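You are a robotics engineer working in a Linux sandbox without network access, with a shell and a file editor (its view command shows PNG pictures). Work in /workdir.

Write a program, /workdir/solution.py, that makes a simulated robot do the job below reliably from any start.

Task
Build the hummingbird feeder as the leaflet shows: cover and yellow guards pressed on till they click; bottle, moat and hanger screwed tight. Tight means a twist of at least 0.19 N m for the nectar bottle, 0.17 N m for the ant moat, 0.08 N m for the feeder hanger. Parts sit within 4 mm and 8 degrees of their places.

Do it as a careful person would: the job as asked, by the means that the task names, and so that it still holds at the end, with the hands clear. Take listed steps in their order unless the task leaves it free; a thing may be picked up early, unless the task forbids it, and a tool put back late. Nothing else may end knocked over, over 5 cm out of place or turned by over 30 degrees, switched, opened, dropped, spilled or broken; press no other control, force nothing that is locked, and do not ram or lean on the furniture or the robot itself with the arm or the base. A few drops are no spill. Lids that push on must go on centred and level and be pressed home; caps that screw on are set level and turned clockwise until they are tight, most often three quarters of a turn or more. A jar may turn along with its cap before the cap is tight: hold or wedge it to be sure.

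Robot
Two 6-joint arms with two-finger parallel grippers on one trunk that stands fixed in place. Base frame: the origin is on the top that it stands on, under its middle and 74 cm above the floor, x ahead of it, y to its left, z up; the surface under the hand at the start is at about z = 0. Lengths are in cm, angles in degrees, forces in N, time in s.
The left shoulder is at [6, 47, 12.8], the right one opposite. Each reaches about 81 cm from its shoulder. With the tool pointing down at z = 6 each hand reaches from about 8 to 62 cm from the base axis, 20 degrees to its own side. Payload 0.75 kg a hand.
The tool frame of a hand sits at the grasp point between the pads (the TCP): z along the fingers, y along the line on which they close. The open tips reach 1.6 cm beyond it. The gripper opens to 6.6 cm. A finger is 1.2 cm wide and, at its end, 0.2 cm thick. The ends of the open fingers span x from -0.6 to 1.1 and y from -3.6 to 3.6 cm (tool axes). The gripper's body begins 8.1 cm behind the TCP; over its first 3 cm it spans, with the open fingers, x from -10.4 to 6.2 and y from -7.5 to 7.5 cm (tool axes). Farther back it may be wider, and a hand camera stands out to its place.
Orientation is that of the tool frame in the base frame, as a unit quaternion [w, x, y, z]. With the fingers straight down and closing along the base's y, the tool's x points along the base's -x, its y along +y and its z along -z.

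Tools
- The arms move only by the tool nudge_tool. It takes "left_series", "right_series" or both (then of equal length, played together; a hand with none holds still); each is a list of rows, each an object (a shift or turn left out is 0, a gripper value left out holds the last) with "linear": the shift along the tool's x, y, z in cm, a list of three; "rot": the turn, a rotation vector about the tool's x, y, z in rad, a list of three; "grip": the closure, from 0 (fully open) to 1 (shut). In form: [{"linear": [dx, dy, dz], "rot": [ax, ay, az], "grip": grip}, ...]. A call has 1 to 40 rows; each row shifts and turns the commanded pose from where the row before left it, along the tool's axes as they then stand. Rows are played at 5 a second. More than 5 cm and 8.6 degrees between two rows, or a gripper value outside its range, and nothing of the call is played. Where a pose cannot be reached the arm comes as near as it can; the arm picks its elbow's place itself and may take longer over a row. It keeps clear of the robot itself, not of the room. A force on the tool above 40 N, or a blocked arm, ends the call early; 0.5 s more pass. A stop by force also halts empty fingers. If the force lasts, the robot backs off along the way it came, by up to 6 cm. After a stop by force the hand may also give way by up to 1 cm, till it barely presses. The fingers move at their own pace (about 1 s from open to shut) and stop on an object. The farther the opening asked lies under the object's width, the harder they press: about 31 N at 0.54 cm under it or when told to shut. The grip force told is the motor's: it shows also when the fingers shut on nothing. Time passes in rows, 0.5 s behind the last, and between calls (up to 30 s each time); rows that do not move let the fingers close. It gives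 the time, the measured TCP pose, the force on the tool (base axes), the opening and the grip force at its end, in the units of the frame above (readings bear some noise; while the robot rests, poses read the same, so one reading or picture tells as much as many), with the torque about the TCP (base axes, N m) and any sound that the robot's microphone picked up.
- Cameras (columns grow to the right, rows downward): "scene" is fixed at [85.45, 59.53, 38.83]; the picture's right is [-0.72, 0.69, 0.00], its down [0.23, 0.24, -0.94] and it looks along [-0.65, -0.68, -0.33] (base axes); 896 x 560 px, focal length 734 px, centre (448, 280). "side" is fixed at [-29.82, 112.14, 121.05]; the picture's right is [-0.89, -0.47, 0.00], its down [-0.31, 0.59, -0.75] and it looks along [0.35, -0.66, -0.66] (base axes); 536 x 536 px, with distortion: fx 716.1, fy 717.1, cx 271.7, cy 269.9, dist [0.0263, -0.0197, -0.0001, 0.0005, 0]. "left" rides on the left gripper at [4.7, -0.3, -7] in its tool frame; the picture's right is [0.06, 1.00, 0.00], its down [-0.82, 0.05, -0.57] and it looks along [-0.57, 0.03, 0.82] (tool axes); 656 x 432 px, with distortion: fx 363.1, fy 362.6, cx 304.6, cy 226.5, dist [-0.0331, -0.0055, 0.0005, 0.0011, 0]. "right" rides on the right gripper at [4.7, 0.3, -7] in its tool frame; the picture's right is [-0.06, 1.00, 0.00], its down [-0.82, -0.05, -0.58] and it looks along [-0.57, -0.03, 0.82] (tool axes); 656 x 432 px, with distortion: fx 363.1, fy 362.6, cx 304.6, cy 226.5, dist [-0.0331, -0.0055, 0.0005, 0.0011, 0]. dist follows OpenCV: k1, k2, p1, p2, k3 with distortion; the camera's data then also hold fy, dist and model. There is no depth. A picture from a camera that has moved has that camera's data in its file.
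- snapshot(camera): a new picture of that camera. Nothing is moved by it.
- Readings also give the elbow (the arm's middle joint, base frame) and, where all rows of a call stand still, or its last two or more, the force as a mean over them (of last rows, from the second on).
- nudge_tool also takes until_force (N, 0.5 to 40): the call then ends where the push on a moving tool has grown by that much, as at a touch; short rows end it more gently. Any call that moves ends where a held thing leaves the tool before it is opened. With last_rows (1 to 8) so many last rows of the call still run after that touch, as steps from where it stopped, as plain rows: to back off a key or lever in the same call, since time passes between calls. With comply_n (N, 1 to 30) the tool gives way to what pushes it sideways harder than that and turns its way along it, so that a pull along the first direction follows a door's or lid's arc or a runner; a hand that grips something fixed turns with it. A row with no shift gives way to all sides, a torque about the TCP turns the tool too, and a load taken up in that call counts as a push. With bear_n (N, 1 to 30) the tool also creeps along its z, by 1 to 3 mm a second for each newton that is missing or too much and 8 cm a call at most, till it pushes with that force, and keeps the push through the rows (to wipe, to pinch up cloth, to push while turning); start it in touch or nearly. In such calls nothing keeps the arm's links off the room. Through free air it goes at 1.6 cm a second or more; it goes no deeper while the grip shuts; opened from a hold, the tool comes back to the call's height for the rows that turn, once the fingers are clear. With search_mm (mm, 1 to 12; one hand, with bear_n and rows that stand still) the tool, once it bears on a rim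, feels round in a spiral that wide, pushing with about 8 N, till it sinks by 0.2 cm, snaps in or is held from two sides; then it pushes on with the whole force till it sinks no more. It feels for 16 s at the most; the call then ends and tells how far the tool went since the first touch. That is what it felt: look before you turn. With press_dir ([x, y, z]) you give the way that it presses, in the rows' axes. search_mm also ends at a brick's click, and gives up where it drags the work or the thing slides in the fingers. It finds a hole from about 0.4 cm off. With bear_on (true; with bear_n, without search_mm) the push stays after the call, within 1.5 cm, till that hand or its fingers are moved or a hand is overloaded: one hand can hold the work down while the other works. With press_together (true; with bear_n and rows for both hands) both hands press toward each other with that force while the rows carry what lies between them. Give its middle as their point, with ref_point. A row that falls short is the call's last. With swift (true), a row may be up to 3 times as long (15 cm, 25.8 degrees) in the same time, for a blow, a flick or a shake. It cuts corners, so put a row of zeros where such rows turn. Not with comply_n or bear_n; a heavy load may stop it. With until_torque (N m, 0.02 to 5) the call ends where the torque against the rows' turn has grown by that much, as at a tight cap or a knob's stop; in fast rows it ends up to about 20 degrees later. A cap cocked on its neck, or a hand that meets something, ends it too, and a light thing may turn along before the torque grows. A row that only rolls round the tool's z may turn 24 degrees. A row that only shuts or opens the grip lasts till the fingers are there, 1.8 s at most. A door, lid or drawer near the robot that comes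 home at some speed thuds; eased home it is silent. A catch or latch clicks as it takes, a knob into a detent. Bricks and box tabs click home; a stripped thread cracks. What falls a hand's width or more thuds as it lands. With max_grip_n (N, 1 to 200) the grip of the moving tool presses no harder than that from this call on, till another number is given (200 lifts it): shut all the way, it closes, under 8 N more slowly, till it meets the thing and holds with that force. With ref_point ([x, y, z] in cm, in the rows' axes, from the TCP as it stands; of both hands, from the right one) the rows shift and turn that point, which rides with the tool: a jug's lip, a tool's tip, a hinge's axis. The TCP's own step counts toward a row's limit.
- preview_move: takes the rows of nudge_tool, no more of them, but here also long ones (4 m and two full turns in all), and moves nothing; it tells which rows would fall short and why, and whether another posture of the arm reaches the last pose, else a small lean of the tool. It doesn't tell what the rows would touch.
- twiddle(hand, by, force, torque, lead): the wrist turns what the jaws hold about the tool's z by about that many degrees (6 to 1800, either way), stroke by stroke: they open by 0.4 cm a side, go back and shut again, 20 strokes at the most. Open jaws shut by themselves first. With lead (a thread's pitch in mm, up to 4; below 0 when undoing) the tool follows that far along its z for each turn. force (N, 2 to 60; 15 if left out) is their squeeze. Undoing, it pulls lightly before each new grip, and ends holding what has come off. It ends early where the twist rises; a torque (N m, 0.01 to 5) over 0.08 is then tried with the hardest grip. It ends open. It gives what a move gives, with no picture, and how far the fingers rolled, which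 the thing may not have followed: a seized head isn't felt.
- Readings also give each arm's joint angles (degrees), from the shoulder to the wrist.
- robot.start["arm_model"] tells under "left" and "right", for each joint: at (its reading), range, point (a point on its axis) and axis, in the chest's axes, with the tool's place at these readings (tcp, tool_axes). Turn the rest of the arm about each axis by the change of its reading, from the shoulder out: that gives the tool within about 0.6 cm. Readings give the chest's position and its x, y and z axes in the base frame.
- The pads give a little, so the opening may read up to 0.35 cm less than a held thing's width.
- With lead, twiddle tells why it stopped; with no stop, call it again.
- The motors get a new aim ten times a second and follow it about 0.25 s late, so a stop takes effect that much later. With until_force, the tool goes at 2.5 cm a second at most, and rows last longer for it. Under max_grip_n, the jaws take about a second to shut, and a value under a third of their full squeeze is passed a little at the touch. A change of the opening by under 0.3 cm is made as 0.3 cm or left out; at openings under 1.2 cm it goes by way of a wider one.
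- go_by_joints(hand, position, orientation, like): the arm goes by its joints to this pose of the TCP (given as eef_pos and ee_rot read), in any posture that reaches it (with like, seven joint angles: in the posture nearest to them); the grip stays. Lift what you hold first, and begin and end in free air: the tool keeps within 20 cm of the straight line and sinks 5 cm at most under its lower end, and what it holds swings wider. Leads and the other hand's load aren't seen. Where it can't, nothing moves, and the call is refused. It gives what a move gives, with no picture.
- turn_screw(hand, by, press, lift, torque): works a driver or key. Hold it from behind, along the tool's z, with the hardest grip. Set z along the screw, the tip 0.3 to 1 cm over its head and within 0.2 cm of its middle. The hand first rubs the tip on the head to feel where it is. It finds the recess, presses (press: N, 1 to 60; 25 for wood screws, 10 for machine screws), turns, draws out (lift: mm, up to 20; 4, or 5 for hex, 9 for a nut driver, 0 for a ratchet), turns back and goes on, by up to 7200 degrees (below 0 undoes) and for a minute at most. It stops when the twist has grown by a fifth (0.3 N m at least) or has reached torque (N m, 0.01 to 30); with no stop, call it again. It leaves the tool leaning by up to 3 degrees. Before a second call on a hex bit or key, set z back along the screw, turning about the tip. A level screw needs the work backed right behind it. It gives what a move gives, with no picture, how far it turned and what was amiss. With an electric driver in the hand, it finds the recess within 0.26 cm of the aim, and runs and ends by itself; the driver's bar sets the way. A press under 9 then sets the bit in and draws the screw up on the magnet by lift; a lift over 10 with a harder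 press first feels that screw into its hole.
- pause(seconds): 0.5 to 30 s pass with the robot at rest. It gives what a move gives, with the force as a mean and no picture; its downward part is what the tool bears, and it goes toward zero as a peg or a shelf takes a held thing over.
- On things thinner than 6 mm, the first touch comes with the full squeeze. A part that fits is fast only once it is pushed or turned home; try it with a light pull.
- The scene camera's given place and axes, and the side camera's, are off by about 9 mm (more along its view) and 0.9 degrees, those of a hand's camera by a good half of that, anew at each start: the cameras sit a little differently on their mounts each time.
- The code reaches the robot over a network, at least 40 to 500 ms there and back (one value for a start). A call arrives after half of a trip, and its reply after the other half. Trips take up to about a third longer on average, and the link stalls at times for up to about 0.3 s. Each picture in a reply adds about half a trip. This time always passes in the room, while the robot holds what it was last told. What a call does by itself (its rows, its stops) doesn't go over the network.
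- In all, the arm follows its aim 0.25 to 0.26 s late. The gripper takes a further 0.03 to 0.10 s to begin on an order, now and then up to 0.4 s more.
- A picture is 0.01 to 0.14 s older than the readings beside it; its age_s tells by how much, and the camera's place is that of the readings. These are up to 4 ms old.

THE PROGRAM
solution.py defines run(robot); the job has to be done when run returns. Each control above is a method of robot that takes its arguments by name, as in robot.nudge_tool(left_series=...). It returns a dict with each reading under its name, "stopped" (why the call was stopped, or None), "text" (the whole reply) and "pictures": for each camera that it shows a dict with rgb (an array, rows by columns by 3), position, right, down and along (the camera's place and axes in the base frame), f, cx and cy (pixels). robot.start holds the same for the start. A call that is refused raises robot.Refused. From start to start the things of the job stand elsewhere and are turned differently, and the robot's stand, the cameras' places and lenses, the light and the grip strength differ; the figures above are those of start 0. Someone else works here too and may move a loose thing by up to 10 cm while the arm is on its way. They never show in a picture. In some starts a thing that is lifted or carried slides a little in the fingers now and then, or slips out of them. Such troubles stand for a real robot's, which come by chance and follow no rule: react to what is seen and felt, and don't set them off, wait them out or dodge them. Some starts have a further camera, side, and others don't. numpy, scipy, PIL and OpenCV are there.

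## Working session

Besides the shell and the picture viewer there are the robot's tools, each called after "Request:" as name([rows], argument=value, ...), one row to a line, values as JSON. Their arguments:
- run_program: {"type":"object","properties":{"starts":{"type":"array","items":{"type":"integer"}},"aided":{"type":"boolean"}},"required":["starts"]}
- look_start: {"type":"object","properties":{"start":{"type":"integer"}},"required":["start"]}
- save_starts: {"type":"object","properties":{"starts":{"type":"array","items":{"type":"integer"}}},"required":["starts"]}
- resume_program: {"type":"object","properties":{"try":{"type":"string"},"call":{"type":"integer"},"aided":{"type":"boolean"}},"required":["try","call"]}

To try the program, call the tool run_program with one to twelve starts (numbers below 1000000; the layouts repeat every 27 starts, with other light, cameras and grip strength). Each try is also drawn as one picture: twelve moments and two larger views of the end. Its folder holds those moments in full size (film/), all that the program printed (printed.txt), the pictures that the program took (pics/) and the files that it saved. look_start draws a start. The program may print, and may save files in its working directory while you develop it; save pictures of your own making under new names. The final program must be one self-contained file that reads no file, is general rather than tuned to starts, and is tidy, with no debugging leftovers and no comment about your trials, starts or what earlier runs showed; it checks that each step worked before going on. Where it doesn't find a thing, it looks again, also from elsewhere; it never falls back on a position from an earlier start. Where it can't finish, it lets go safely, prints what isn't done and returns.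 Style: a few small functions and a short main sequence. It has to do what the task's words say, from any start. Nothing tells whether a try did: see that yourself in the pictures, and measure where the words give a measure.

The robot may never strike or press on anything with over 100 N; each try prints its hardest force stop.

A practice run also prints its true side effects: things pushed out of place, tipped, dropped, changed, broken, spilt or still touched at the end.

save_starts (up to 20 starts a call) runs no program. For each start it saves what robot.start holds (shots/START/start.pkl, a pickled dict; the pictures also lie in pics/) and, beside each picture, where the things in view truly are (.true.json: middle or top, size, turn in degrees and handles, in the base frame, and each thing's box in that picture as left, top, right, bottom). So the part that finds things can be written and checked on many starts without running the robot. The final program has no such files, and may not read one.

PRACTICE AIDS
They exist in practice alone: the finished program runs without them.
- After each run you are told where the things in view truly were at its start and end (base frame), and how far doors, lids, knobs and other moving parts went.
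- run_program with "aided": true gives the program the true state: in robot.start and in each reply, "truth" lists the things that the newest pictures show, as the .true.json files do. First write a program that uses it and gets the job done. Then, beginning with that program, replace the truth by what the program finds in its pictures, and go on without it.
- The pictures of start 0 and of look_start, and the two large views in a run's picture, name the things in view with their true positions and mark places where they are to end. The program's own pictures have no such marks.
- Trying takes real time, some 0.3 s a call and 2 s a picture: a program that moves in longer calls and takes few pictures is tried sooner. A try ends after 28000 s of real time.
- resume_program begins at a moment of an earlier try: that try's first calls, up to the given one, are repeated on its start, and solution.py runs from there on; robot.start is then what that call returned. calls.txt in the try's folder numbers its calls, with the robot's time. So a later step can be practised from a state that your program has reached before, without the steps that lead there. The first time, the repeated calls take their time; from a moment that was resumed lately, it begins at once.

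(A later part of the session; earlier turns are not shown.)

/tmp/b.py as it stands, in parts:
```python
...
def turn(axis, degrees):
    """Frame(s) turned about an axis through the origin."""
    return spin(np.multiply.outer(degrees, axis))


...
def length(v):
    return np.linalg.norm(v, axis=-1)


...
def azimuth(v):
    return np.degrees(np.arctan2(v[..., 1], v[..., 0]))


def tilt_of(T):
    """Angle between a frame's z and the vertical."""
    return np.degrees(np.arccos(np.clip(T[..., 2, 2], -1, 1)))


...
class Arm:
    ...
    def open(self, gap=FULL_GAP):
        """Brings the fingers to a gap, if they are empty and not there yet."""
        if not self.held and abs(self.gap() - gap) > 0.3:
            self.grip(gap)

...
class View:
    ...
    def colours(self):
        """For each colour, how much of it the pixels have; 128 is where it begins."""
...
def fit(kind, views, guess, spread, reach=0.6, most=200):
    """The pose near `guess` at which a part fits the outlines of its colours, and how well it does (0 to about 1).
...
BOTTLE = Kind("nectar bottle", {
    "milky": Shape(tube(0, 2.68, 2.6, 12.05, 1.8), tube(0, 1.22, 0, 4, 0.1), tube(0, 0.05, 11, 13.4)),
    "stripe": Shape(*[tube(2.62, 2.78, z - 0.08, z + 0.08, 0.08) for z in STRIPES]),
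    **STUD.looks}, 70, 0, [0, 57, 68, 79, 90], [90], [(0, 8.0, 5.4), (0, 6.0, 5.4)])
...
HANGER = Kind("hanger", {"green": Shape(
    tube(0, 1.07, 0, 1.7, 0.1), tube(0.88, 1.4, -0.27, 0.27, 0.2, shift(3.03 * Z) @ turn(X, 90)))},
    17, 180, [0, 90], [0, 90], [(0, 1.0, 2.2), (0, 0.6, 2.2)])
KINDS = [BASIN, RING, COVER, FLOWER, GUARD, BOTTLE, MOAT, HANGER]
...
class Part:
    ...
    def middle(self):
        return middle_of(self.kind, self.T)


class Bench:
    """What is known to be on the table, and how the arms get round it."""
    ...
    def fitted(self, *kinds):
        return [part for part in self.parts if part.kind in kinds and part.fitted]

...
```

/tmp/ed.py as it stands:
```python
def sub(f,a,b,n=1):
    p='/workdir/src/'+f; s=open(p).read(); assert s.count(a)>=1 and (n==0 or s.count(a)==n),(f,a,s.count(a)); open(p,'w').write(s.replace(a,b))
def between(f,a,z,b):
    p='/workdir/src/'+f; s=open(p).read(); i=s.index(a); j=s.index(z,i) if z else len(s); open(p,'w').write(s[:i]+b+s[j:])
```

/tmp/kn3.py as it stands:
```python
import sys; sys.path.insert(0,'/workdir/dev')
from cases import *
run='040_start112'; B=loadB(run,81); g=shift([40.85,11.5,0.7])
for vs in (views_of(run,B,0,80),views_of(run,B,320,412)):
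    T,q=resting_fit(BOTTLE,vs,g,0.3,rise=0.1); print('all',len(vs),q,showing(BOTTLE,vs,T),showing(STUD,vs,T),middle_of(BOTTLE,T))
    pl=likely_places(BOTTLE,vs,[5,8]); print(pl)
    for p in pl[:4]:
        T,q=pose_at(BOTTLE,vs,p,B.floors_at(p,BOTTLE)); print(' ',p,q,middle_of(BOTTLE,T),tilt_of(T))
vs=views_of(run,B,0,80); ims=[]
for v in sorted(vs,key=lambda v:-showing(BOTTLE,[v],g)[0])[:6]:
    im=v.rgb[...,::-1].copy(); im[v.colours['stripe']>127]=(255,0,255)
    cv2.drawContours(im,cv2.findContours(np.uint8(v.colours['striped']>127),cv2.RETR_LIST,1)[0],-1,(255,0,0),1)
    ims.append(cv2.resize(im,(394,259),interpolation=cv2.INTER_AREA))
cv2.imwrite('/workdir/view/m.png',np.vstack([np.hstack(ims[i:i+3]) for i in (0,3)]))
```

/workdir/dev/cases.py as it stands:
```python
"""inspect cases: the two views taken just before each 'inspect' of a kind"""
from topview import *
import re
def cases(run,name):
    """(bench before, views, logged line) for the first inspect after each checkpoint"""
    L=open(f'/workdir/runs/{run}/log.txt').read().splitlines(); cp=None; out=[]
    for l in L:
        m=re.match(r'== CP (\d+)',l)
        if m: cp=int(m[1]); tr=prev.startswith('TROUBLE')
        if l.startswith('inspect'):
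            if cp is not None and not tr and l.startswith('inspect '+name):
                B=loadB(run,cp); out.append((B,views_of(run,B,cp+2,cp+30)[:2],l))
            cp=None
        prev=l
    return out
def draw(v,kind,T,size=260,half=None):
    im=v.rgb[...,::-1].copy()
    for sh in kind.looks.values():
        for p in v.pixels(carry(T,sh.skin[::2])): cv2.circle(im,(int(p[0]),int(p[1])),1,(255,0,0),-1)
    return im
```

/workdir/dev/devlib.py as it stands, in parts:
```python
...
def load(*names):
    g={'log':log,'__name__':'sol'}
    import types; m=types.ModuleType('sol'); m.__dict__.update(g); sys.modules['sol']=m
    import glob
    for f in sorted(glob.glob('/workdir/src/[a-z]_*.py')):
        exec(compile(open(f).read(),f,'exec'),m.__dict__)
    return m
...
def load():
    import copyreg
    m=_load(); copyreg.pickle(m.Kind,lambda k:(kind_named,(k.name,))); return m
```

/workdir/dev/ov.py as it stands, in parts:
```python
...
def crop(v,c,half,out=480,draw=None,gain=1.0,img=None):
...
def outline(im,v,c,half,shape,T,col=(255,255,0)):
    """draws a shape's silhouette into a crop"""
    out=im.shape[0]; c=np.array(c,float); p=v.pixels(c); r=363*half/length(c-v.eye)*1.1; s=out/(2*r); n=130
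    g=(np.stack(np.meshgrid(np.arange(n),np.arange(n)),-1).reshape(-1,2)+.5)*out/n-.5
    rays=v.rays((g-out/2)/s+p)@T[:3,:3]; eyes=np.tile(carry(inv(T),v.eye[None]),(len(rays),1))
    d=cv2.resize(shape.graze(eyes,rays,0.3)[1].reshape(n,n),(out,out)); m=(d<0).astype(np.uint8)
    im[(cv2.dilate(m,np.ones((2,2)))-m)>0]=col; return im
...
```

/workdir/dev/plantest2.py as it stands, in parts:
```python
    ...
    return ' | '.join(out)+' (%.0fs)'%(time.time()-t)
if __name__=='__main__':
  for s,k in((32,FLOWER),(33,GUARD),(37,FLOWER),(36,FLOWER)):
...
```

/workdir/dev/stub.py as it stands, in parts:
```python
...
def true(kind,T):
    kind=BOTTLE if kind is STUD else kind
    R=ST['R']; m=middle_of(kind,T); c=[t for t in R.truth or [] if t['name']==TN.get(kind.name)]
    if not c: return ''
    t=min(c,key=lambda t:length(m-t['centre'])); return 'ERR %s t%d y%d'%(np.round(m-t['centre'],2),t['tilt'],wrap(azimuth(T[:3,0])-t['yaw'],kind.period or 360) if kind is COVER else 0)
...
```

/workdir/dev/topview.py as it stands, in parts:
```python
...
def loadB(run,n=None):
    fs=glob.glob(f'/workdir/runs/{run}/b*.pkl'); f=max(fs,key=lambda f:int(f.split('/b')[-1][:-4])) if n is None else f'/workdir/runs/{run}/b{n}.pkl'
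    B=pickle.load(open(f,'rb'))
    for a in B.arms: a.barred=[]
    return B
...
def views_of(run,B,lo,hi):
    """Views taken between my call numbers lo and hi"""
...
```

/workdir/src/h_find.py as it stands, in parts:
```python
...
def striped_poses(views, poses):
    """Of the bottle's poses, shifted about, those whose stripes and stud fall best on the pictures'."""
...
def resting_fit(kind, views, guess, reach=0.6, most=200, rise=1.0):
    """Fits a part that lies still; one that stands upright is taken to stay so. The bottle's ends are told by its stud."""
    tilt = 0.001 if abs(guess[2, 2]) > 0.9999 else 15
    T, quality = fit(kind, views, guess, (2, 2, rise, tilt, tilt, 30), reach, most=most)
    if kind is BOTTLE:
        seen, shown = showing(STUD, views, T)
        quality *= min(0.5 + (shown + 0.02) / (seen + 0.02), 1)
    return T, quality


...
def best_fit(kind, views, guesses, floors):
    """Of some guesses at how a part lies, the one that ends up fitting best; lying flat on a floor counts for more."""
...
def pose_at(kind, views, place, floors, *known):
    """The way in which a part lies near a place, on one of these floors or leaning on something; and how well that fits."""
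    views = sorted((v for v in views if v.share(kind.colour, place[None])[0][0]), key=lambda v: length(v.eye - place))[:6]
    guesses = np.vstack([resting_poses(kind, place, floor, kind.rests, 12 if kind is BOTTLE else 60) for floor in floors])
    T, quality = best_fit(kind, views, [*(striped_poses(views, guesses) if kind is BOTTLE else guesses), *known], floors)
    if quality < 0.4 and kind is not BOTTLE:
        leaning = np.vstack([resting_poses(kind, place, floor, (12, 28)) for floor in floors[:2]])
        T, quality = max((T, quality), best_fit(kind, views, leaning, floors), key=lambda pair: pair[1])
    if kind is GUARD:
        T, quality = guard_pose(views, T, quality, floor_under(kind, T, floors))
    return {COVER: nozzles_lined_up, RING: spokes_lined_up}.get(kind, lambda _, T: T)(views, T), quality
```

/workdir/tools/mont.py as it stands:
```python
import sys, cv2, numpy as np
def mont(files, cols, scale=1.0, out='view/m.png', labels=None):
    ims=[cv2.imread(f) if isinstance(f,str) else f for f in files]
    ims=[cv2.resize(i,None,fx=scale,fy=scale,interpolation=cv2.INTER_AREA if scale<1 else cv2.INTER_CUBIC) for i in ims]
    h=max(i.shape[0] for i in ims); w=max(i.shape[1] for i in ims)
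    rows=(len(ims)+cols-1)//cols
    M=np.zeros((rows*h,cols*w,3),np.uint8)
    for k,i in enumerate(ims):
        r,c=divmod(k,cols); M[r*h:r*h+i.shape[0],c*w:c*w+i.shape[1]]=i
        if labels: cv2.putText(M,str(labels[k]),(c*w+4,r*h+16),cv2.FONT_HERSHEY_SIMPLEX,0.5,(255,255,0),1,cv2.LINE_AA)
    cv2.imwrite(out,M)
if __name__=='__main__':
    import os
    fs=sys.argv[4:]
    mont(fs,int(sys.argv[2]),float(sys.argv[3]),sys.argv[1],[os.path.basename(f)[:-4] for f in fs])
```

```bash
cd /workdir; ls runs/040_start112 | head -30; ls runs/040_start112/pics | head -5; cat dev/topview.py; ls dev tools; head -40 runs/040_start112/log.txt; ls runs | tr '\n' ' '; nproc; df -h /workdir | tail -1
```

```text
b1057.pkl
b1127.pkl
b1214.pkl
b127.pkl
b169.pkl
b211.pkl
b250.pkl
b293.pkl
b319.pkl
b509.pkl
b551.pkl
b595.pkl
b640.pkl
b652.pkl
b783.pkl
b81.pkl
b825.pkl
b87.pkl
b896.pkl
b973.pkl
calls.txt
calls_full.txt
d
film
film.png
log.txt
pics
printed.txt
solution.py
000_left.json
000_left.png
000_right.json
000_right.png
000_scene.json
import sys; sys.path.insert(0,'/workdir/dev')
from stub import *
def loadB(run,n=None):
    fs=glob.glob(f'/workdir/runs/{run}/b*.pkl'); f=max(fs,key=lambda f:int(f.split('/b')[-1][:-4])) if n is None else f'/workdir/runs/{run}/b{n}.pkl'
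    B=pickle.load(open(f,'rb'))
    for a in B.arms: a.barred=[]
    return B
def topview(B,c=(28,5),half=45,px=420):
    g=table_grid((c[0]-half,c[1]-half),(px,px),2*half/px); im=np.full((px,px,3),235,np.uint8)
    col={'red':(0,0,200),'green':(0,140,0),'white':(255,255,255),'yellow':(0,220,220),'milky':(230,200,160)}
    for z in (0.3,0.9,1.3,2,3,4.5,6,12):
        p=g+np.float32([0,0,z])
        for sh,T in B.fixtures: im[sh.distance(carry(inv(T),p))<0]=(90,130-int(5*z),160)
        for q in B.parts: im[q.kind.shape.distance(carry(inv(q.T),p))<0]=col[q.kind.colour]
    return im[::-1,::-1].copy()
def views_of(run,B,lo,hi):
    """Views taken between my call numbers lo and hi"""
    import re,json,copy
    txt=open(f'/workdir/runs/{run}/calls_full.txt').read().split('--- ')[1:]; out=[]; k=0
    pics=[f for f in sorted(glob.glob(f'/workdir/runs/{run}/pics/*.png'),key=lambda f:int(f.split('/')[-1].split('_')[0])) if not f.split('/')[-1].startswith('000_')]
    for i,t in enumerate(txt):
        n,tool=t.split()[:2]
        if tool!='snapshot': last=t; continue
        f=pics[k]; k+=1; name=re.search(r"'camera': '(\w+)'",t)[1]
        if lo<=int(n)<=hi and name!='scene':
            arm=[a for a in B.arms if a.name==name][0]
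            arm.reading={**arm.reading,**{name+'_'+key:json.loads(re.search(name+'_'+key+r': (.*)',last)[1]) for key in('joint angles','finger_gap')}}
            p=json.load(open(f[:-3]+'json')); p['rgb']=cv2.imread(f)[...,::-1].copy(); v=View(p,arm); v.n=int(n); out.append(v)
    return out
dev:
C14.pkl
C6.pkl
P.pkl
__pycache__
a.py
bench27.pkl
bench28.pkl
bench29.pkl
bench30.pkl
bench31.pkl
bench32.pkl
bench33.pkl
bench34.pkl
bench35.pkl
bench36.pkl
bench37.pkl
bench38.pkl
cases.py
devlib.py
dims.py
exp.py
findtest.py
fit1.py
fit2.py
fit3.py
fric.py
holdview.py
kin.py
lay.py
old_tail.txt
ov.py
place_stats.py
plantest.py
plantest2.py
prof.py
s0.pkl
s10.pkl
s5.pkl
sfm.py
sfm2.py
slidetest.py
stub.py
stub_solution.py
t27.py
tips.py
topview.py
why.py

tools:
__pycache__
build.py
ctx.sh
lg.sh
mont.py
snaps.py
sum.sh
calib 145 8534 0.82 [[-0.7  -0.2  -0.04  1.06 -0.12  0.5   0.39  0.3   0.99 -0.01 -0.24  0.56 -0.01  0.12  0.07  0.17  0.15 -0.  ]
 [-0.55  0.13 -0.05  0.66  1.57  1.36  0.38  0.02  0.35  0.46 -0.47  0.8   0.01 -0.12 -0.    0.04 -0.09 -0.  ]]
calib 142 8570 0.82 [[-0.71 -0.2  -0.09  1.07 -0.07  0.59  0.38  0.28  0.99 -0.04 -0.18  0.48 -0.01  0.12  0.07  0.18  0.18 -0.  ]
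 [-0.53  0.12 -0.04  0.66  1.56  1.25  0.39  0.01  0.36  0.46 -0.53  0.89  0.01 -0.12  0.01  0.03 -0.08 -0.  ]]
stock basin 0.81 [29.23 -3.52  1.5 ] 0.00
stock perch ring 0.90 [ 30.66 -23.03   0.77] 0.00
stock cover 1.07 [ 44.13 -14.11   1.61] 0.00
stock flower 0.84 [30.71 24.92  1.49] 0.00
stock flower 0.74 [10.72 22.7   0.79] 0.00
stock flower 0.66 [50.64  1.66  0.78] 0.00
stock flower 0.56 [16.3  -5.76  0.79] 0.00
stock bee guard 0.94 [14.7   8.4   0.82] 0.00
stock bee guard 0.86 [48.66 32.15  0.8 ] 0.00
stock bee guard 0.83 [18.65  4.64  0.81] 0.00
stock bee guard 0.80 [45.98  2.43  0.8 ] 0.00
stock ant moat 1.06 [40.93 20.13  2.72] 0.00
stock hanger 0.33 [48.13 14.08  1.65] 78.57
== CP 81 t87 todo 8 09:53
  travel right [62.98  7.56 93.6  -1.15 65.29  1.35] 1 0
  travel right [  44.47   41.97   44.19   21.48  102.29 -113.85] 1 0
inspect basin 0.81 moved [-0.04  0.01  0.02] tilt 0.00 at [29.19 -3.51  1.52] ERR [-0.31 -0.01  0.02] t0 y0
== CP 87 t119 todo 7 09:53
  travel right [  30.13    9.83   87.04    8.47   89.41 -132.12] 1 0
  travel right [ 76.69  27.43  76.8  -34.   109.21 -47.16] 1 0
inspect perch ring 1.04 moved [ 0.01 -0.01  0.01] tilt 0.00 at [ 30.66 -23.04   0.78] ERR [-0.44 -0.04 -0.02] t0 y0
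plan perch ring [('right', 'grip', 0, 'pitch', 0)] cost 0.04 stop None
   [95 preview_move]  | every row is in reach
  travel right [ 54.94   5.53 114.78  -0.6   58.13   3.74] 1 0
  confirm perch ring 1.40 [ 0.04  0.05  0.02 -0.   -0.   -0.49] ERR [-0.42  0.02 -0.  ] t0 y0
    off [-0.05 -0.16 -0.01]
    off [ 0.04 -0.04  0.08]
  at grasp [-0.01  0.   -0.18  0.02 -0.26 -0.23] [0.  0.6 0.8]
  gripped 0.27 32.7 [0.3 1.2 6.8]
   slide [ 0.03  0.02 -0.4 ] 0.63 390
  hold perch ring gap 0.27 ERR [-0.19 -0.13  0.03] t0 y0
  travel right [ 69.59  27.33  78.51  -0.79  72.62 -14.46] 2 0
   slide [0.05 0.   0.  ] 0.60 390
  hold perch ring gap 0.27 ERR [-0.16 -0.09  0.06] t0 y0
  locate basin 0.28 [ 0.01  0.07 -0.01] ERR [-0.31  0.06  0.01] t0 y0
  goal ERR [-0.31  0.06  0.02] t0 y0
003_start7 004_start0 005_start0 005_start10 005_start5 006_start14 006_start6 007_start27 007_start28 007_start29 007_start30 007_start31 007_start32 007_start33 007_start34 007_start35 007_start36 007_start37 007_start38 008_start27 009_start27 010_start27 011_start27 012_start27 013_start27 014_start27 015_start27 016_start27 017_start27 018_start27 019_start27 020_start27 021_start27 022_start28 023_start28 024_start28 025_start28 026_start28 027_start28 028_start28 029_start28 030_start28 031_start28 032_start27 032_start29 032_start30 032_start31 032_start32 032_start33 032_start34 032_start35 032_start36 032_start37 032_start38 032_start39 033_start27 033_start32 033_start33 033_start36 033_start37 033_start40 033_start41 033_start42 033_start43 033_start44 033_start45 033_start46 034_start36 035_start47 035_start48 035_start49 035_start50 035_start51 035_start52 035_start53 035_start63 035_start68 035_start69 035_start70 035_start71 036_start108 036_start109 036_start110 036_start111 036_start112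 036_start113 036_start114 036_start115 036_start116 036_start118 036_start119 036_start120 037_start110 037_start114 037_start115 038_start110 038_start114 038_start115 038_start36 038_start41 038_start43 039_start110 039_start115 039_start36 039_start41 039_start43 040_start109 040_start112 040_start116 040_start121 040_start122 040_start123 040_start124 040_start125 040_start126 040_start127 040_start128 040_start129 2
/dev/vda        252G   13G   69G  16% /
```

```bash
cd /workdir; cat dev/stub.py; cat dev/stub_solution.py; ls runs/040_start112/d | head -5; for r in runs/03[2-9]_* runs/040_*; do [ -f $r/log.txt ] && echo "$r $(sed '/== CP/q' $r/log.txt | grep -c '^stock') $(sed '/== CP/q' $r/log.txt | grep 'stock nectar')"; done
```

```text
"""Development runner: logs, truth comparisons, checkpoints; resumes from a checkpoint."""
import sys,os,pickle,glob,traceback; sys.path.insert(0,'/workdir/dev')
from ov import *
from devlib import log
ST={}
def true(kind,T):
    kind=BOTTLE if kind is STUD else kind
    R=ST['R']; m=middle_of(kind,T); c=[t for t in R.truth or [] if t['name']==TN.get(kind.name)]
    if not c: return ''
    t=min(c,key=lambda t:length(m-t['centre'])); return 'ERR %s t%d y%d'%(np.round(m-t['centre'],2),t['tilt'],wrap(azimuth(T[:3,0])-t['yaw'],kind.period or 360) if kind is COVER else 0)
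def checkpoint(B,trouble=None):
    R=ST['R']; B.arms[0].reading.pop('pictures',None); n=ST['n0']+R.n
    for a in B.arms:
        if not a.held: a.gripped=None
    pickle.dump(B,open('b%d.pkl'%n,'wb')); log('== CP',n,'t%d'%B.arms[0].reading['time_s'],'todo',len(to_do(B)),time.strftime('%H:%M'))
    if trouble:
        ST['tr']=ST.get('tr',0)+1
        if ST['tr']>ST['max']: raise SystemExit
    elif ST['until'] and (not to_do(B) or KINDS.index(to_do(B)[0])>=ST['until']): raise SystemExit
def dump(tag,arm,view):
    import copy
    R=ST['R']; v=copy.copy(view); v.__dict__={k:x for k,x in view.__dict__.items() if k not in('colours','clear')}; v.known_edges={}
    a=copy.copy(arm); a.reading={k:x for k,x in arm.reading.items() if k not in('pictures','truth')}; v.arm=a
    os.makedirs('d',exist_ok=True); pickle.dump(dict(tag=tag,view=v,kind=arm.held.kind,hold=arm.hold,tool=arm.pose(),truth=R.truth),open('d/%04d_%s.pkl'%(ST['n0']+R.n,tag),'wb'))
S.probe=lambda *a: None; S.dump=dump; S.true=true; S.checkpoint=checkpoint
def go(robot,src=None,troubles=2,until=None,pre=None):
    """src: None, or 'NNN:call' of the try resumed"""
    R=devlib.Rec(robot); ST.update(R=R,n0=0,max=troubles,until=until)
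    try:
        start=os.getcwd().split('start')[-1].split('_')[0]
        if src is None and robot.start['time_s']<1: return S.run(R)
        if src is None:
            import re
            c=[(abs(int(m[2])+.5-robot.start['time_s']),-int(f.split('/')[-2][:3]),m[1]) for f in glob.glob(f'/workdir/runs/*_start{start}/log.txt') for m in re.finditer(r'== CP (\d+) t(\d+)',open(f).read())]
            c=min(c); src='%03d:%s'%(-c[1],c[2]); log('resumed',src,c[0])
        name,n=src.split(':'); ST['n0']=int(n)
        B=pickle.load(open(f'/workdir/runs/{name}_start{start}/b{n}.pkl','rb')); reading=dict(robot.start); reading.pop('pictures',None)
        for a,b in zip(B.arms,B.arms[::-1]): a.robot=R; a.reading=reading; a.other=b; a.barred=getattr(a,'barred',[])
        if pre: pre(B,R)
        S.build(B)
        for a in B.arms: S.withdraw(B,a)
    except SystemExit: print('halted')
    except Exception: log(traceback.format_exc()); print(traceback.format_exc()[-300:])
def yaws(arm):
    R=ST['R']; R.snapshot(camera='scene'); g=lambda n:([t for t in R.truth or [] if t['name']==n]+[dict(yaw=0)])[0]
    y=[g(n)['yaw'] for n in('feeder cover','nectar bottle','ant moat','feeder hanger')]
    return 'yaws %d %s'%(y[0],wrap(np.diff(y)))
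S.probe=lambda arm,rises: log('   ',yaws(arm)) if rises and ST['R'].truth else None
def start_number(): return int(os.getcwd().split('start')[-1].split('_')[0])
def weak_guards():
    """test of the fingertip press: the held guard is not pressed"""
    real=S.bear_down
    S.bear_down=lambda arm,n,p: 0 if arm.held and arm.held.kind is GUARD and n>10 else real(arm,n,p)
import sys; sys.path.insert(0,'/workdir/dev')
from stub import *
def run(robot):
    go(robot,troubles=6)
0104_grip.pkl
0107_hold.pkl
0111_hold.pkl
0144_grip.pkl
0147_hold.pkl
runs/032_start27 14 stock nectar bottle 0.66 [50.5  15.85  2.61] 91.11
runs/032_start29 14 stock nectar bottle 0.63 [49.52  3.17  2.82] 91.49
runs/032_start30 14 stock nectar bottle 0.59 [38.19  1.93  2.77] 89.14
runs/032_start31 13 stock nectar bottle 0.80 [40.83 11.39  7.4 ] 0.00
runs/032_start32 14 stock nectar bottle 0.62 [50.89  3.24  2.72] 89.36
runs/032_start33 14 stock nectar bottle 0.58 [44.38  8.98  7.39] 0.00
runs/032_start34 14 stock nectar bottle 0.57 [41.35 -1.21  2.77] 91.05
runs/032_start35 14 stock nectar bottle 0.83 [38.51 28.33  2.69] 88.72
runs/032_start36 14 stock nectar bottle 0.74 [40.87 39.07  2.69] 90.06
runs/032_start37 14 stock nectar bottle 0.57 [47.44 10.37  3.6 ] 92.19
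runs/032_start38 14 stock nectar bottle 0.62 [49.95  6.31  4.63] 58.10
runs/032_start39 14 stock nectar bottle 0.55 [9.52 9.64 2.57] 89.50
runs/033_start27 14 stock nectar bottle 0.70 [50.53 15.86  2.56] 90.91
runs/033_start32 14 stock nectar bottle 0.64 [50.9   3.23  2.74] 89.25
runs/033_start33 14 stock nectar bottle 0.58 [44.35  8.98  7.4 ] 0.00
runs/033_start36 14 stock nectar bottle 0.79 [40.86 39.09  2.7 ] 89.89
runs/033_start37 14 stock nectar bottle 0.56 [48.18 10.2   2.6 ] 89.12
runs/033_start40 14 stock nectar bottle 0.48 [13.15 -3.98  2.69] 89.22
runs/033_start41 14 stock nectar bottle 0.62 [30.55 35.37  2.57] 90.21
runs/033_start42 14 stock nectar bottle 1.06 [39.51 12.23  7.39] 0.00
runs/033_start43 14 stock nectar bottle 0.51 [53.46  5.84  2.77] 90.13
runs/033_start44 14 stock nectar bottle 0.63 [45.23  5.38  2.78] 89.31
runs/033_start45 14 stock nectar bottle 0.85 [38.91  8.1   2.72] 89.83
runs/033_start46 14 stock nectar bottle 0.61 [45.3   8.85  3.16] 82.66
runs/035_start47 14 stock nectar bottle 0.87 [41.06 12.68  7.4 ] 0.00
runs/035_start48 14 stock nectar bottle 0.51 [31.04 32.72  2.64] 90.89
runs/035_start49 14 stock nectar bottle 0.52 [44.45 -6.57  2.8 ] 91.45
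runs/035_start50 14 stock nectar bottle 0.46 [50.94  8.24  2.77] 90.30
runs/035_start51 14 stock nectar bottle 0.64 [41.05 18.3   3.34] 88.63
runs/035_start52 14 stock nectar bottle 0.48 [52.78  9.17  2.66] 88.85
runs/035_start53 14 stock nectar bottle 0.80 [37.57 23.37  2.78] 88.44
runs/035_start63 14 stock nectar bottle 0.73 [40.77 39.18  2.65] 90.46
runs/035_start68 14 stock nectar bottle 0.76 [30.49 35.45  2.63] 89.48
runs/035_start69 14 stock nectar bottle 1.13 [39.52 12.3   7.39] 0.00
runs/035_start70 14 stock nectar bottle 0.44 [52.51  4.69  2.72] 88.77
runs/035_start71 14 stock nectar bottle 0.66 [45.18  5.52  2.75] 87.30
runs/037_start110 14 stock nectar bottle 0.63 [49.44  3.16  2.81] 88.60
runs/037_start114 14 stock nectar bottle 0.88 [44.41  8.94  7.39] 0.00
runs/037_start115 14 stock nectar bottle 0.49 [40.09 -0.47  2.77] 90.72
runs/038_start110 14 stock nectar bottle 0.63 [49.42  3.3   2.84] 91.95
runs/038_start114 14 stock nectar bottle 0.84 [44.36  8.94  7.39] 0.00
runs/038_start115 14 stock nectar bottle 0.49 [40.09 -0.55  2.76] 90.02
runs/038_start36 14 stock nectar bottle 0.79 [40.92 39.09  2.72] 89.94
runs/038_start41 14 stock nectar bottle 0.60 [30.41 35.47  2.71] 89.67
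runs/038_start43 14 stock nectar bottle 0.47 [52.49  4.84  2.74] 88.96
runs/039_start110 14 stock nectar bottle 0.68 [49.48  3.17  2.74] 90.23
runs/039_start115 14 stock nectar bottle 0.50 [40.11 -0.48  2.71] 90.66
runs/039_start36 14 stock nectar bottle 0.76 [40.88 39.11  2.69] 89.95
runs/039_start41 14 stock nectar bottle 0.61 [30.57 35.38  2.58] 90.15
runs/039_start43 14 stock nectar bottle 0.47 [52.5   4.8   2.74] 88.84
runs/040_start109 14 stock nectar bottle 0.64 [21.18 33.45  2.68] 90.08
runs/040_start112 13 
runs/040_start116 14 stock nectar bottle 0.82 [38.55 28.26  2.7 ] 88.95
runs/040_start121 14 stock nectar bottle 0.47 [13.29 -3.86  2.65] 89.68
runs/040_start122 14 stock nectar bottle 0.76 [30.44 35.41  2.64] 89.53
runs/040_start123 14 stock nectar bottle 0.87 [39.5  12.23  7.4 ] 0.00
runs/040_start124 14 stock nectar bottle 0.43 [52.58  4.6   2.71] 90.95
runs/040_start125 14 stock nectar bottle 0.64 [45.32  5.59  2.79] 89.95
runs/040_start126 14 stock nectar bottle 0.78 [38.97  8.21  2.76] 89.73
runs/040_start127 14 stock nectar bottle 0.69 [45.38  8.93  2.95] 83.37
runs/040_start128 14 stock nectar bottle 0.49 [41.14 12.75  7.4 ] 0.00
runs/040_start129 14 stock nectar bottle 0.70 [31.06 32.76  2.73] 90.05
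```

```bash
cd /workdir; ls shots | tr '\n' ' '; ls shots/4 shots/4/pics 2>/dev/null; python3 -c "
import json
for t in json.load(open('shots/4/pics/000_scene.true.json')): print(t)" | cut -c1-250; cat runs/036_start112/printed.txt; sed '/== CP/q' runs/032_start31/log.txt | grep '^stock'; cat dev/ov.py | head -30
```

```text
0 1 10 11 12 13 14 15 16 17 18 19 2 20 21 22 23 24 25 26 27 28 3 4 5 6 7 8 9 shots/4:
pics
start.pkl

shots/4/pics:
000_left.json
000_left.png
000_left.true.json
000_right.json
000_right.png
000_right.true.json
000_scene.json
000_scene.png
000_scene.true.json
000_side.json
000_side.png
000_side.true.json
time_s
things
Trouble: stopped in row 3 (left hand): the held thing left the tool; the commanded pose is now the measured one.
Trouble: stopped (left hand): the held thing left the tool; the commanded pose is now the measured one.
The feeder is built.
stock basin 0.87 [29.25 -3.55  1.51] 0.00
stock perch ring 0.78 [ 30.68 -23.04   0.78] 0.00
stock cover 1.02 [ 44.14 -14.13   1.61] 0.00
stock flower 0.81 [30.73 24.88  1.49] 0.00
stock flower 0.79 [10.74 22.6   0.79] 0.00
stock flower 0.66 [50.64  1.7   0.78] 0.00
stock flower 0.58 [16.4  -5.82  0.79] 0.00
stock bee guard 0.93 [14.72  8.38  0.8 ] 0.00
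stock bee guard 0.92 [48.61 32.14  0.8 ] 0.00
stock bee guard 0.91 [46.    2.41  0.8 ] 0.00
stock bee guard 0.75 [18.67  4.62  0.8 ] 0.00
stock nectar bottle 0.80 [40.83 11.39  7.4 ] 0.00
stock ant moat 1.05 [40.93 20.11  2.72] 0.00
import sys,pickle,time; sys.path.insert(0,'/workdir/dev'); sys.path.insert(0,'/workdir/tools')
import devlib; S=devlib.load()
from sol import *
from mont import mont
def crop(v,c,half,out=480,draw=None,gain=1.0,img=None):
    c=np.array(c,float); p=v.pixels(c); d=length(c-v.eye); r=363*half/d*1.1
    s=out/(2*r); M=np.array([[s,0,out/2-s*p[0]],[0,s,out/2-s*p[1]]])
    im=cv2.warpAffine(v.rgb[...,::-1] if img is None else img,M,(out,out),flags=cv2.INTER_CUBIC)
    if gain!=1: im=np.clip(255*(im/255.)**(1/gain),0,255).astype(np.uint8)
    for pts,col in (draw(v) if draw else []):
        u=(v.pixels(pts)*s+M[:,2])
        for x,y in u:
            if 0<=x<out and 0<=y<out: cv2.circle(im,(int(x*16),int(y*16)),12,col,-1,cv2.LINE_AA,4)
    return im
def outline(im,v,c,half,shape,T,col=(255,255,0)):
    """draws a shape's silhouette into a crop"""
    out=im.shape[0]; c=np.array(c,float); p=v.pixels(c); r=363*half/length(c-v.eye)*1.1; s=out/(2*r); n=130
    g=(np.stack(np.meshgrid(np.arange(n),np.arange(n)),-1).reshape(-1,2)+.5)*out/n-.5
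    rays=v.rays((g-out/2)/s+p)@T[:3,:3]; eyes=np.tile(carry(inv(T),v.eye[None]),(len(rays),1))
    d=cv2.resize(shape.graze(eyes,rays,0.3)[1].reshape(n,n),(out,out)); m=(d<0).astype(np.uint8)
    im[(cv2.dilate(m,np.ones((2,2)))-m)>0]=col; return im
def circle(r,z,n=60): a=np.linspace(0,2*np.pi,n,endpoint=False); return np.c_[r*np.cos(a),r*np.sin(a),np.full(n,z)]
def fix(v): v.known_edges={}; v.gap=getattr(v,'gap',6.6); return v
def M_(s):
    D=pickle.load(open(f'/workdir/runs/006_start{s}/meas.pkl','rb'))
    for v in D['views']+[v for n,l in D['shots'].items() if n!='hand' for v in l]: fix(v)
    for a in D['arms']: a.cast=cast_of([v for v in D['views'] if v.arm is a])
    return D
def th(D,n): return [t for t in D['truth'] if t['name']==n]
import glob
```

```bash
cd /tmp; cat > e1.py <<'E'
from ed import *
sub('h_find.py','''    T, quality = best_fit(kind, views, [*(striped_poses(views, guesses) if kind is BOTTLE else guesses), *known], floors)
''','''    if kind is BOTTLE:
        guesses = [*striped_poses(views, guesses), *guesses[guesses[:, 2, 2] > 0.99]]
    T, quality = best_fit(kind, views, [*guesses, *known], floors)
''')
E
python3 e1.py; python3 /tmp/kn3.py 2>&1 | grep -v array
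cat > /workdir/dev/stocktest.py <<'E'
import sys; sys.path.insert(0,'/workdir/dev')
from cases import *
import json,io,contextlib
S.log=lambda *a,**k: None
def truth(start):
    things={}
    out=[]
    for cam in ('scene','side','left','right'):
        f=f'/workdir/shots/{start%27}/pics/000_{cam}.true.json'
        if os.path.exists(f):
            for t in json.load(open(f))['things']:
                c=t.get('centre') or t.get('middle') or t.get('top')
                if not any(o['name']==t['name'] and length(np.subtract(o['c'],c))<0.01 for o in out): out.append({**t,'c':c})
    return out
def first(run):
    n=min(int(f.split('/b')[-1][:-4]) for f in glob.glob(f'/workdir/runs/{run}/b*.pkl'))
    B=loadB(run,n); return B,views_of(run,B,0,n)
if __name__=='__main__':
  for run in sys.argv[1:]:
    start=int(run.split('start')[1]); B0,vs=first(run); t0=time.time()
    B=Bench(B0.arms,vs); tr=truth(start); msg=[]
    for k in KINDS:
        ps=[p for p in B.parts if p.kind is k]; ts=[t for t in tr if t['name']==TN.get(k.name)]
        if len(ps)<k.count: msg.append('MISSING '+k.name)
        for p in ps:
            e=min([length(p.middle()-t['c']) for t in ts] or [99])
            if e>1.0: msg.append('%s off %.1f'%(k.name,e))
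    print(run,len(vs),'%.0fs'%(time.time()-t0),msg,flush=True)
E
cd /workdir; python3 -c "
import json
print(json.load(open('shots/4/pics/000_scene.true.json'))['things'][:3])"; python3 dev/stocktest.py 040_start112 032_start31
```

```text
all 26 0.5994641854285537 [0.82 0.67] [0.15 0.15] [40.85 11.42  7.32]
  [40.6 11.2  5. ] 0.5763676997839718 [40.82 11.4   7.39] 8.537736462515939e-07
  [55.  14.5  5. ] 0.06093986080019449 [55.09 17.66  3.65] 67.22776323413915
  [63.7 20.2  8. ] 0.09136086768851127 [63.67 20.02  6.7 ] 0.0
  [58.3 -5.9  5. ] 0.1388684497245584 [59.1  -9.43  3.13] 81.5351108548443
all 28 0.6660166518296811 [1.19 1.01] [0.5 0.5] [40.8  11.38  7.38]
  [40.6 11.2  5. ] 0.6580277539737108 [40.8  11.37  7.4 ] 1.4787793334710982e-06
  [63.7 20.2  8. ] 0.15177150995785224 [61.77 15.89  2.67] 87.50497513981094
  [56.8 52.   8. ] 0.04189453847096824 [56.16 52.18  6.7 ] 0.0
  [58.6 55.9  5. ] 0.07146205975281719 [58.47 55.69  6.7 ] 8.537736462515939e-07
[{'name': 'feeder basin', 'centre': [29.5, -3.5, 1.5], 'size': [13.0, 13.0, 3.0], 'yaw': -90.0, 'tilt': 0, 'foot_top_z': [0.0, 3.0], 'box': [350, 324, 453, 409]}, {'name': 'perch ring', 'centre': [31.1, -23.0, 0.8], 'size': [17.2, 17.2, 1.5], 'yaw': -74.0, 'tilt': 0, 'foot_top_z': [0.0, 1.5], 'handles': [[36.4, -25.9, 1.0]], 'box': [172, 335, 315, 438]}, {'name': 'plastic flower', 'centre': [10.9, 22.5, 0.8], 'size': [3.4, 2.9, 1.5], 'yaw': -173.0, 'tilt': 0, 'foot_top_z': [0.0, 1.5], 'box': [566, 260, 589, 278]}]
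040_start112 26 9s []
032_start31 26 10s ['hanger off 1.8']
```

```bash
cd /workdir; L=$(for r in runs/03[2-9]_* runs/040_*; do [ -f $r/calls_full.txt ] && [ -f $r/log.txt ] && grep -q '^calib' $r/log.txt && basename $r; done); echo $L | wc -w; echo $L | tr ' ' '\n' | OMP_NUM_THREADS=1 OPENBLAS_NUM_THREADS=1 timeout 560 xargs -P2 -n8 python3 dev/stocktest.py 2>&1 | sort | grep -v '\[\]$'
```

```text
62
032_start31 26 9s ['hanger off 1.8']
032_start37 26 10s ['nectar bottle off 1.5']
035_start50 26 9s ['flower off 1.2', 'flower off 1.1', 'bee guard off 1.2', 'bee guard off 1.1', 'nectar bottle off 1.1', 'ant moat off 1.2', 'hanger off 1.4']
035_start51 26 13s ['hanger off 1.0']
040_start109 26 10s ['hanger off 1.1']
```

```bash
cd /workdir; grep -n "TROUBLE\|== CP" runs/040_start109/log.txt | tail -22; grep -n "hanger" runs/040_start109/log.txt | cut -c1-200 | head -50
```

```text
119:== CP 213 t306 todo 5 09:57
156:== CP 260 t369 todo 5 09:58
190:== CP 304 t429 todo 5 09:59
223:== CP 350 t486 todo 4 10:00
253:== CP 391 t541 todo 4 10:01
285:== CP 435 t599 todo 4 10:02
332:== CP 494 t673 todo 4 10:04
367:== CP 540 t738 todo 3 10:05
396:== CP 580 t795 todo 3 10:06
430:== CP 649 t927 todo 2 10:12
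464:== CP 694 t989 todo 2 10:13
502:== CP 779 t1155 todo 1 10:20
511:TROUBLE the hanger is not where it was
512:== CP 791 t1172 todo 1 10:21
573:== CP 933 t1364 todo 1 10:24
611:TROUBLE the hanger is not tight
612:== CP 1018 t1533 todo 1 10:30
676:TROUBLE the hanger is not tight
677:== CP 1155 t1721 todo 1 10:34
745:TROUBLE the hanger is not tight
746:== CP 1303 t1925 todo 1 10:38
816:== CP 1450 t2128 todo 0 10:42
18:stock hanger 0.33 [47.4  21.51  2.17] 36.50
506:inspect hanger 0.38 moved [-0.02 -0.31  0.16] tilt 23.62 at [47.38 21.21  2.33] ERR [-0.22 -0.39  1.23] t90 y0
507:plan hanger [('left', 'grip', 0, 'pitch', -30)] cost 2.93 stop None
510:  confirm hanger 0.13 [ 0.12  0.03  0.05 -0.04 -0.14 -0.09] ERR [-0.28 -0.28  1.23] t90 y0
511:TROUBLE the hanger is not where it was
549:inspect hanger 0.34 moved [ 0.66  0.64 -1.34] tilt 100.53 at [48.04 21.85  0.99] ERR [ 0.44  0.25 -0.11] t90 y0
550:plan hanger [('left', 'grip', 0, 'pitch', -60)] cost 5.90 stop None
553:  confirm hanger 0.26 [-0.   -0.    0.05 -0.87 -0.33 -0.28] ERR [ 0.43  0.32 -0.1 ] t90 y0
558:  hold hanger gap 2.04 ERR [ 0.38  0.29 -0.2 ] t90 y0
561:  hold hanger gap 2.04 ERR [ 0.82 -0.02  0.08] t10 y0
572:SEEN hanger 0.51 [0.14 0.14 0.03] 0.48 ERR [ 0.69  0.23 -0.06] t0 y0
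610:SEEN hanger 0.44 [-0.18  0.03 -0.11] 9.41 ERR [ 0.56  0.47 -0.13] t0 y0
611:TROUBLE the hanger is not tight
675:SEEN hanger 0.43 [-0.16  0.03 -0.14] 9.31 ERR [ 0.51  0.52 -0.15] t0 y0
676:TROUBLE the hanger is not tight
744:SEEN hanger 0.39 [-0.09  0.   -0.09] 8.65 ERR [ 0.49  0.45 -0.1 ] t0 y0
745:TROUBLE the hanger is not tight
815:SEEN hanger 0.43 [-0.07  0.09 -0.07] 1.38 ERR [ 0.59  0.27 -0.05] t0 y0
```

```bash
cd /workdir; sed -n 573,612p runs/040_start109/log.txt | cut -c1-170; grep -h "SEEN hanger" runs/03[2-9]*/log.txt runs/040*/log.txt | awk '{print $3, $(NF-7), $(NF-6)}' | head -0; grep -h "SEEN hanger" runs/035*/log.txt runs/03[789]*/log.txt runs/040*/log.txt | cut -c1-70
```

```text
== CP 933 t1364 todo 1 10:24
  travel right [ 32.28   0.62 102.52  27.64  79.09 -89.61] 1 0
  travel right [102.66   9.41 114.7  -54.66  86.52 -51.71] 3 0
  locate cover 0.46 [ 0.07  0.03 -0.03] ERR [ 0.74  0.27 -0.01] t0 y-1
steady [-54.81  41.47  68.21 -40.14  54.46 -61.53] 36.00 0.83 3.44
  travel right [  0.59 -34.37 118.67   3.01  98.34   1.21] 3 0
  travel left [-52.08  35.33  71.26 -39.47  58.49 -61.23] 1 0
    bear 7.08 5.07
    bear 11.42 5.04
    bear 16.37 5.03
    bear 18.50 5.03
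  tip [ 0.13 -0.04  0.03]
  travel right [ 57.25   9.73  71.14   2.97 101.75 -85.61] 1 0
    off [-0.07  0.06  0.02]
  stroke 0 93.70 2.07 [ 27.07 -11.75  21.06] 0.08 0.50
  stroke 0 93.60 2.07 [ 27.06 -11.87  21.08] 0.08 1.30
  stroke 0 93.30 2.07 [ 27.11 -11.95  21.07] 0.07 0.80
  stroke 0 93.50 2.07 [ 27.03 -11.95  21.09] 0.08 -1.30
  stroke 0 93.70 2.07 [ 26.99 -11.93  21.09] 0.07 -1.10
   [987 nudge_tool] stopped in row 30 (right hand): the torque grew by the amount asked; the commanded pose is now the measured one | stopped in row 30 (right hand): the 
  stroke 1 90.60 2.07 [ 27.11 -12.01  21.1 ] -0.12 -0.10
    yaws -50 [ 162.  109. -127.]
    bear 5.39 5.07
    bear 10.37 5.05
    bear 14.70 5.03
    bear 16.82 5.03
    bear 18.37 5.00
   [999 nudge_tool] stopped in row 3 (right hand): the torque grew by the amount asked; the commanded pose is now the measured one | stopped in row 3 (right hand): the to
  stroke 2 -87.60 2.07 [ 27.18 -12.05  21.12] -0.15 -0.10
    yaws -49 [ 162.  109. -131.]
  travel right [  0.59 -34.37 118.67   3.01  98.34   1.21] 1 0
  travel left [ -0.97 -33.92 118.44  -3.71  96.06   1.87] 1 0
  travel right [ 56.33 -22.36 125.83   4.08  55.17  -0.37] 1 0
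  travel right [  36.27   22.84   71.24   23.37  101.32 -119.03] 1 0
  locate cover 0.47 [-0.09 -0.37 -0.01] ERR [0.75 0.2  0.02] t0 y-1
  travel right [  25.94   14.02   76.15   48.73  109.02 -103.21] 1 0
  travel right [ 33.94 -28.61 122.02  42.23  57.95 -55.9 ] 1 0
SEEN hanger 0.44 [-0.18  0.03 -0.11] 9.41 ERR [ 0.56  0.47 -0.13] t0 y0
TROUBLE the hanger is not tight
== CP 1018 t1533 todo 1 10:30
SEEN hanger 0.77 [-0.13  0.19  0.03] 1.08 ERR [-0.21 -0.32  0.05] t0 y
SEEN hanger 0.80 [-0.03  0.09 -0.03] 1.62 ERR [-0.13 -0.22 -0.02] t0 y
SEEN hanger 0.61 [0.06 0.02 0.03] 1.91 ERR [-0.25 -0.18  0.05] t0 y0
SEEN hanger 0.75 [-0.15  0.09  0.03] 3.23 ERR [-0.24 -0.09  0.04] t0 y
SEEN hanger 0.69 [-0.1   0.19  0.04] 1.64 ERR [0.06 0.28 0.06] t0 y0
SEEN hanger 0.67 [-0.01  0.19 -0.04] 2.77 ERR [-0.01  0.29 -0.02] t0 y
SEEN hanger 0.75 [-0.22  0.28  0.01] 2.15 ERR [-0.53  0.47 -0.08] t0 y
SEEN hanger 0.62 [ 0.11  0.05 -0.08] 2.16 ERR [-0.49  0.51 -0.07] t0 y
SEEN hanger 0.79 [0.21 0.05 0.02] 1.97 ERR [ 0.56 -0.25 -0.07] t0 y0
SEEN hanger 0.78 [ 0.01  0.06 -0.05] 1.67 ERR [ 0.56 -0.23 -0.04] t0 y
SEEN hanger 0.78 [-0.04  0.05  0.04] 0.36 ERR [ 0.53  0.12 -0.04] t0 y
SEEN hanger 0.67 [-0.11  0.11 -0.07] 2.31 ERR [ 0.42  0.17 -0.06] t0 y
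SEEN hanger 0.70 [ 0.12 -0.05  0.02] 2.22 ERR [-0.29  0.27 -0.06] t0 y
SEEN hanger 0.67 [ 0.08  0.18 -0.04] 3.55 ERR [-0.4   0.29 -0.02] t0 y
SEEN hanger 0.75 [-0.04  0.19  0.07] 1.44 ERR [ 0.02  0.24 -0.02] t0 y
SEEN hanger 0.80 [ 0.11  0.01 -0.02] 2.14 ERR [ 0.01  0.19 -0.  ] t0 y
SEEN hanger 0.86 [ 0.04 -0.01  0.06] 0.23 ERR [0.17 0.24 0.07] t0 y0
SEEN hanger 0.70 [-0.07  0.03 -0.01] 1.48 ERR [0.19 0.34 0.01] t0 y0
SEEN hanger 0.80 [0.03 0.01 0.05] 1.41 ERR [ 0.08 -0.09 -0.04] t0 y0
SEEN hanger 0.59 [-0.14 -0.    0.05] 2.41 ERR [-0.06 -0.25  0.06] t0 y
SEEN hanger 0.75 [ 0.    0.22 -0.03] 1.14 ERR [ 0.17  0.09 -0.02] t0 y
SEEN hanger 0.73 [-0.01  0.08 -0.07] 2.02 ERR [ 0.15  0.05 -0.05] t0 y
SEEN hanger 0.77 [-0.01  0.14  0.06] 1.18 ERR [-0.2   0.19  0.07] t0 y
SEEN hanger 0.76 [-0.01  0.06  0.01] 1.32 ERR [-0.25  0.15  0.02] t0 y
SEEN hanger 0.51 [0.14 0.14 0.03] 0.48 ERR [ 0.69  0.23 -0.06] t0 y0
SEEN hanger 0.44 [-0.18  0.03 -0.11] 9.41 ERR [ 0.56  0.47 -0.13] t0 y
SEEN hanger 0.43 [-0.16  0.03 -0.14] 9.31 ERR [ 0.51  0.52 -0.15] t0 y
SEEN hanger 0.39 [-0.09  0.   -0.09] 8.65 ERR [ 0.49  0.45 -0.1 ] t0 y
SEEN hanger 0.43 [-0.07  0.09 -0.07] 1.38 ERR [ 0.59  0.27 -0.05] t0 y
SEEN hanger 0.69 [0.13 0.02 0.08] 1.33 ERR [-0.28  0.   -0.01] t0 y0
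SEEN hanger 0.71 [ 0.11 -0.03  0.01] 1.56 ERR [-0.24  0.05  0.02] t0 y
SEEN hanger 0.74 [-0.11  0.01 -0.06] 1.68 ERR [-0.07 -0.51 -0.05] t0 y
SEEN hanger 0.79 [-0.09  0.04 -0.07] 0.75 ERR [-0.05 -0.55 -0.06] t0 y
SEEN hanger 0.73 [0.06 0.23 0.01] 1.39 ERR [0.56 0.11 0.03] t0 y0
SEEN hanger 0.75 [-0.07  0.13 -0.01] 3.23 ERR [ 0.5  -0.02 -0.  ] t0 y
SEEN hanger 0.83 [-0.05  0.06  0.02] 0.71 ERR [ 0.24  0.28 -0.06] t0 y
SEEN hanger 0.72 [ 0.02  0.11 -0.06] 1.70 ERR [ 0.18  0.26 -0.05] t0 y
SEEN hanger 0.69 [ 0.28 -0.05 -0.01] 2.11 ERR [ 0.11 -0.1   0.01] t0 y
SEEN hanger 0.78 [-0.01  0.08 -0.04] 1.59 ERR [-0.02 -0.11 -0.02] t0 y
SEEN hanger 0.66 [0.08 0.11 0.08] 1.02 ERR [0.07 0.07 0.09] t0 y0
SEEN hanger 0.77 [-0.02  0.15 -0.04] 3.43 ERR [ 0.15  0.05 -0.03] t0 y
SEEN hanger 0.83 [ 0.12 -0.1   0.02] 1.00 ERR [-0.08  0.08 -0.07] t0 y
SEEN hanger 0.74 [-0.11  0.05 -0.04] 0.90 ERR [-0.18  0.09 -0.03] t0 y
SEEN hanger 0.71 [-0.03  0.03  0.06] 2.11 ERR [ 0.54  0.18 -0.03] t0 y
SEEN hanger 0.74 [0.02 0.08 0.03] 1.63 ERR [0.53 0.12 0.04] t0 y0
SEEN hanger 0.78 [ 0.07 -0.08 -0.01] 1.38 ERR [0.27 0.52 0.01] t0 y0
SEEN hanger 0.78 [ 0.17 -0.01 -0.07] 2.64 ERR [ 0.26  0.55 -0.06] t0 y
SEEN hanger 0.67 [ 0.11  0.3  -0.08] 2.77 ERR [ 0.02 -0.11 -0.06] t0 y
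SEEN hanger 0.51 [-0.18  0.1  -0.02] 6.93 ERR [-0.06 -0.08 -0.02] t0 y
SEEN hanger 0.61 [-0.23 -0.15  0.14] 1.15 ERR [-0.16 -0.14  0.06] t0 y
SEEN hanger 0.63 [-0.01 -0.01  0.04] 1.14 ERR [-0.15 -0.05  0.05] t0 y
```

```bash
cd /workdir; cat > /tmp/h1.py <<'E'
import sys; sys.path.insert(0,'/workdir/dev')
from cases import *
run='040_start109'; B=loadB(run,1018); vs=views_of(run,B,1000,1018)[-2:]
p=B.fitted(HANGER)[0]; print([v.n for v in vs],p.T[:3,3],azimuth(p.T[:3,0]))
ims=[]
for v in vs:
    ims.append(outline(crop(v,p.middle(),4,360),v,p.middle(),4,HANGER.shape,p.T))
    ims.append(crop(v,p.middle(),4,360,img=cv2.cvtColor(np.uint8(255*(v.colours['green']>127)),cv2.COLOR_GRAY2BGR)))
cv2.imwrite('view/m.png',np.hstack(ims))
for a in range(0,180,20):
    T,q=fit(HANGER,vs,p.T@turn(Z,a),(1,1,1,10,10,10),1.2); print(a,q,tilt_of(T),T[:3,3],azimuth(T[:3,0]))
E
python3 /tmp/h1.py
```

```text
[1015, 1018] [ 27.05 -12.2   18.7 ] -31.290391480725038
0 0.4424226597553829 9.407092733931064 [ 26.9  -12.29  18.59] -19.898056917641135
20 0.42389117108830615 4.5936421449378555 [ 26.96 -12.18  18.63] -1.5332382920130627
40 0.4355113992720573 3.2381692165007414 [ 26.88 -12.16  18.62] 17.572016873416153
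60 0.45840644127126284 3.117219973169783 [ 26.9  -12.12  18.66] 30.831184886614096
80 0.4582939076020794 4.848602452164593 [ 26.87 -12.15  18.68] 39.4776443244592
100 0.5629572346556925 7.590719928912844 [ 26.86 -12.26  18.66] 68.1317421689084
120 0.693546415420395 1.1072000400101216 [ 26.92 -12.12  18.63] 92.88974284765771
140 0.5374580195181523 10.81956960130884 [ 26.87 -12.16  18.79] 96.65092838907691
160 0.519635910004929 9.974639555245556 [ 26.87 -12.15  18.77] 99.76247155312291
```

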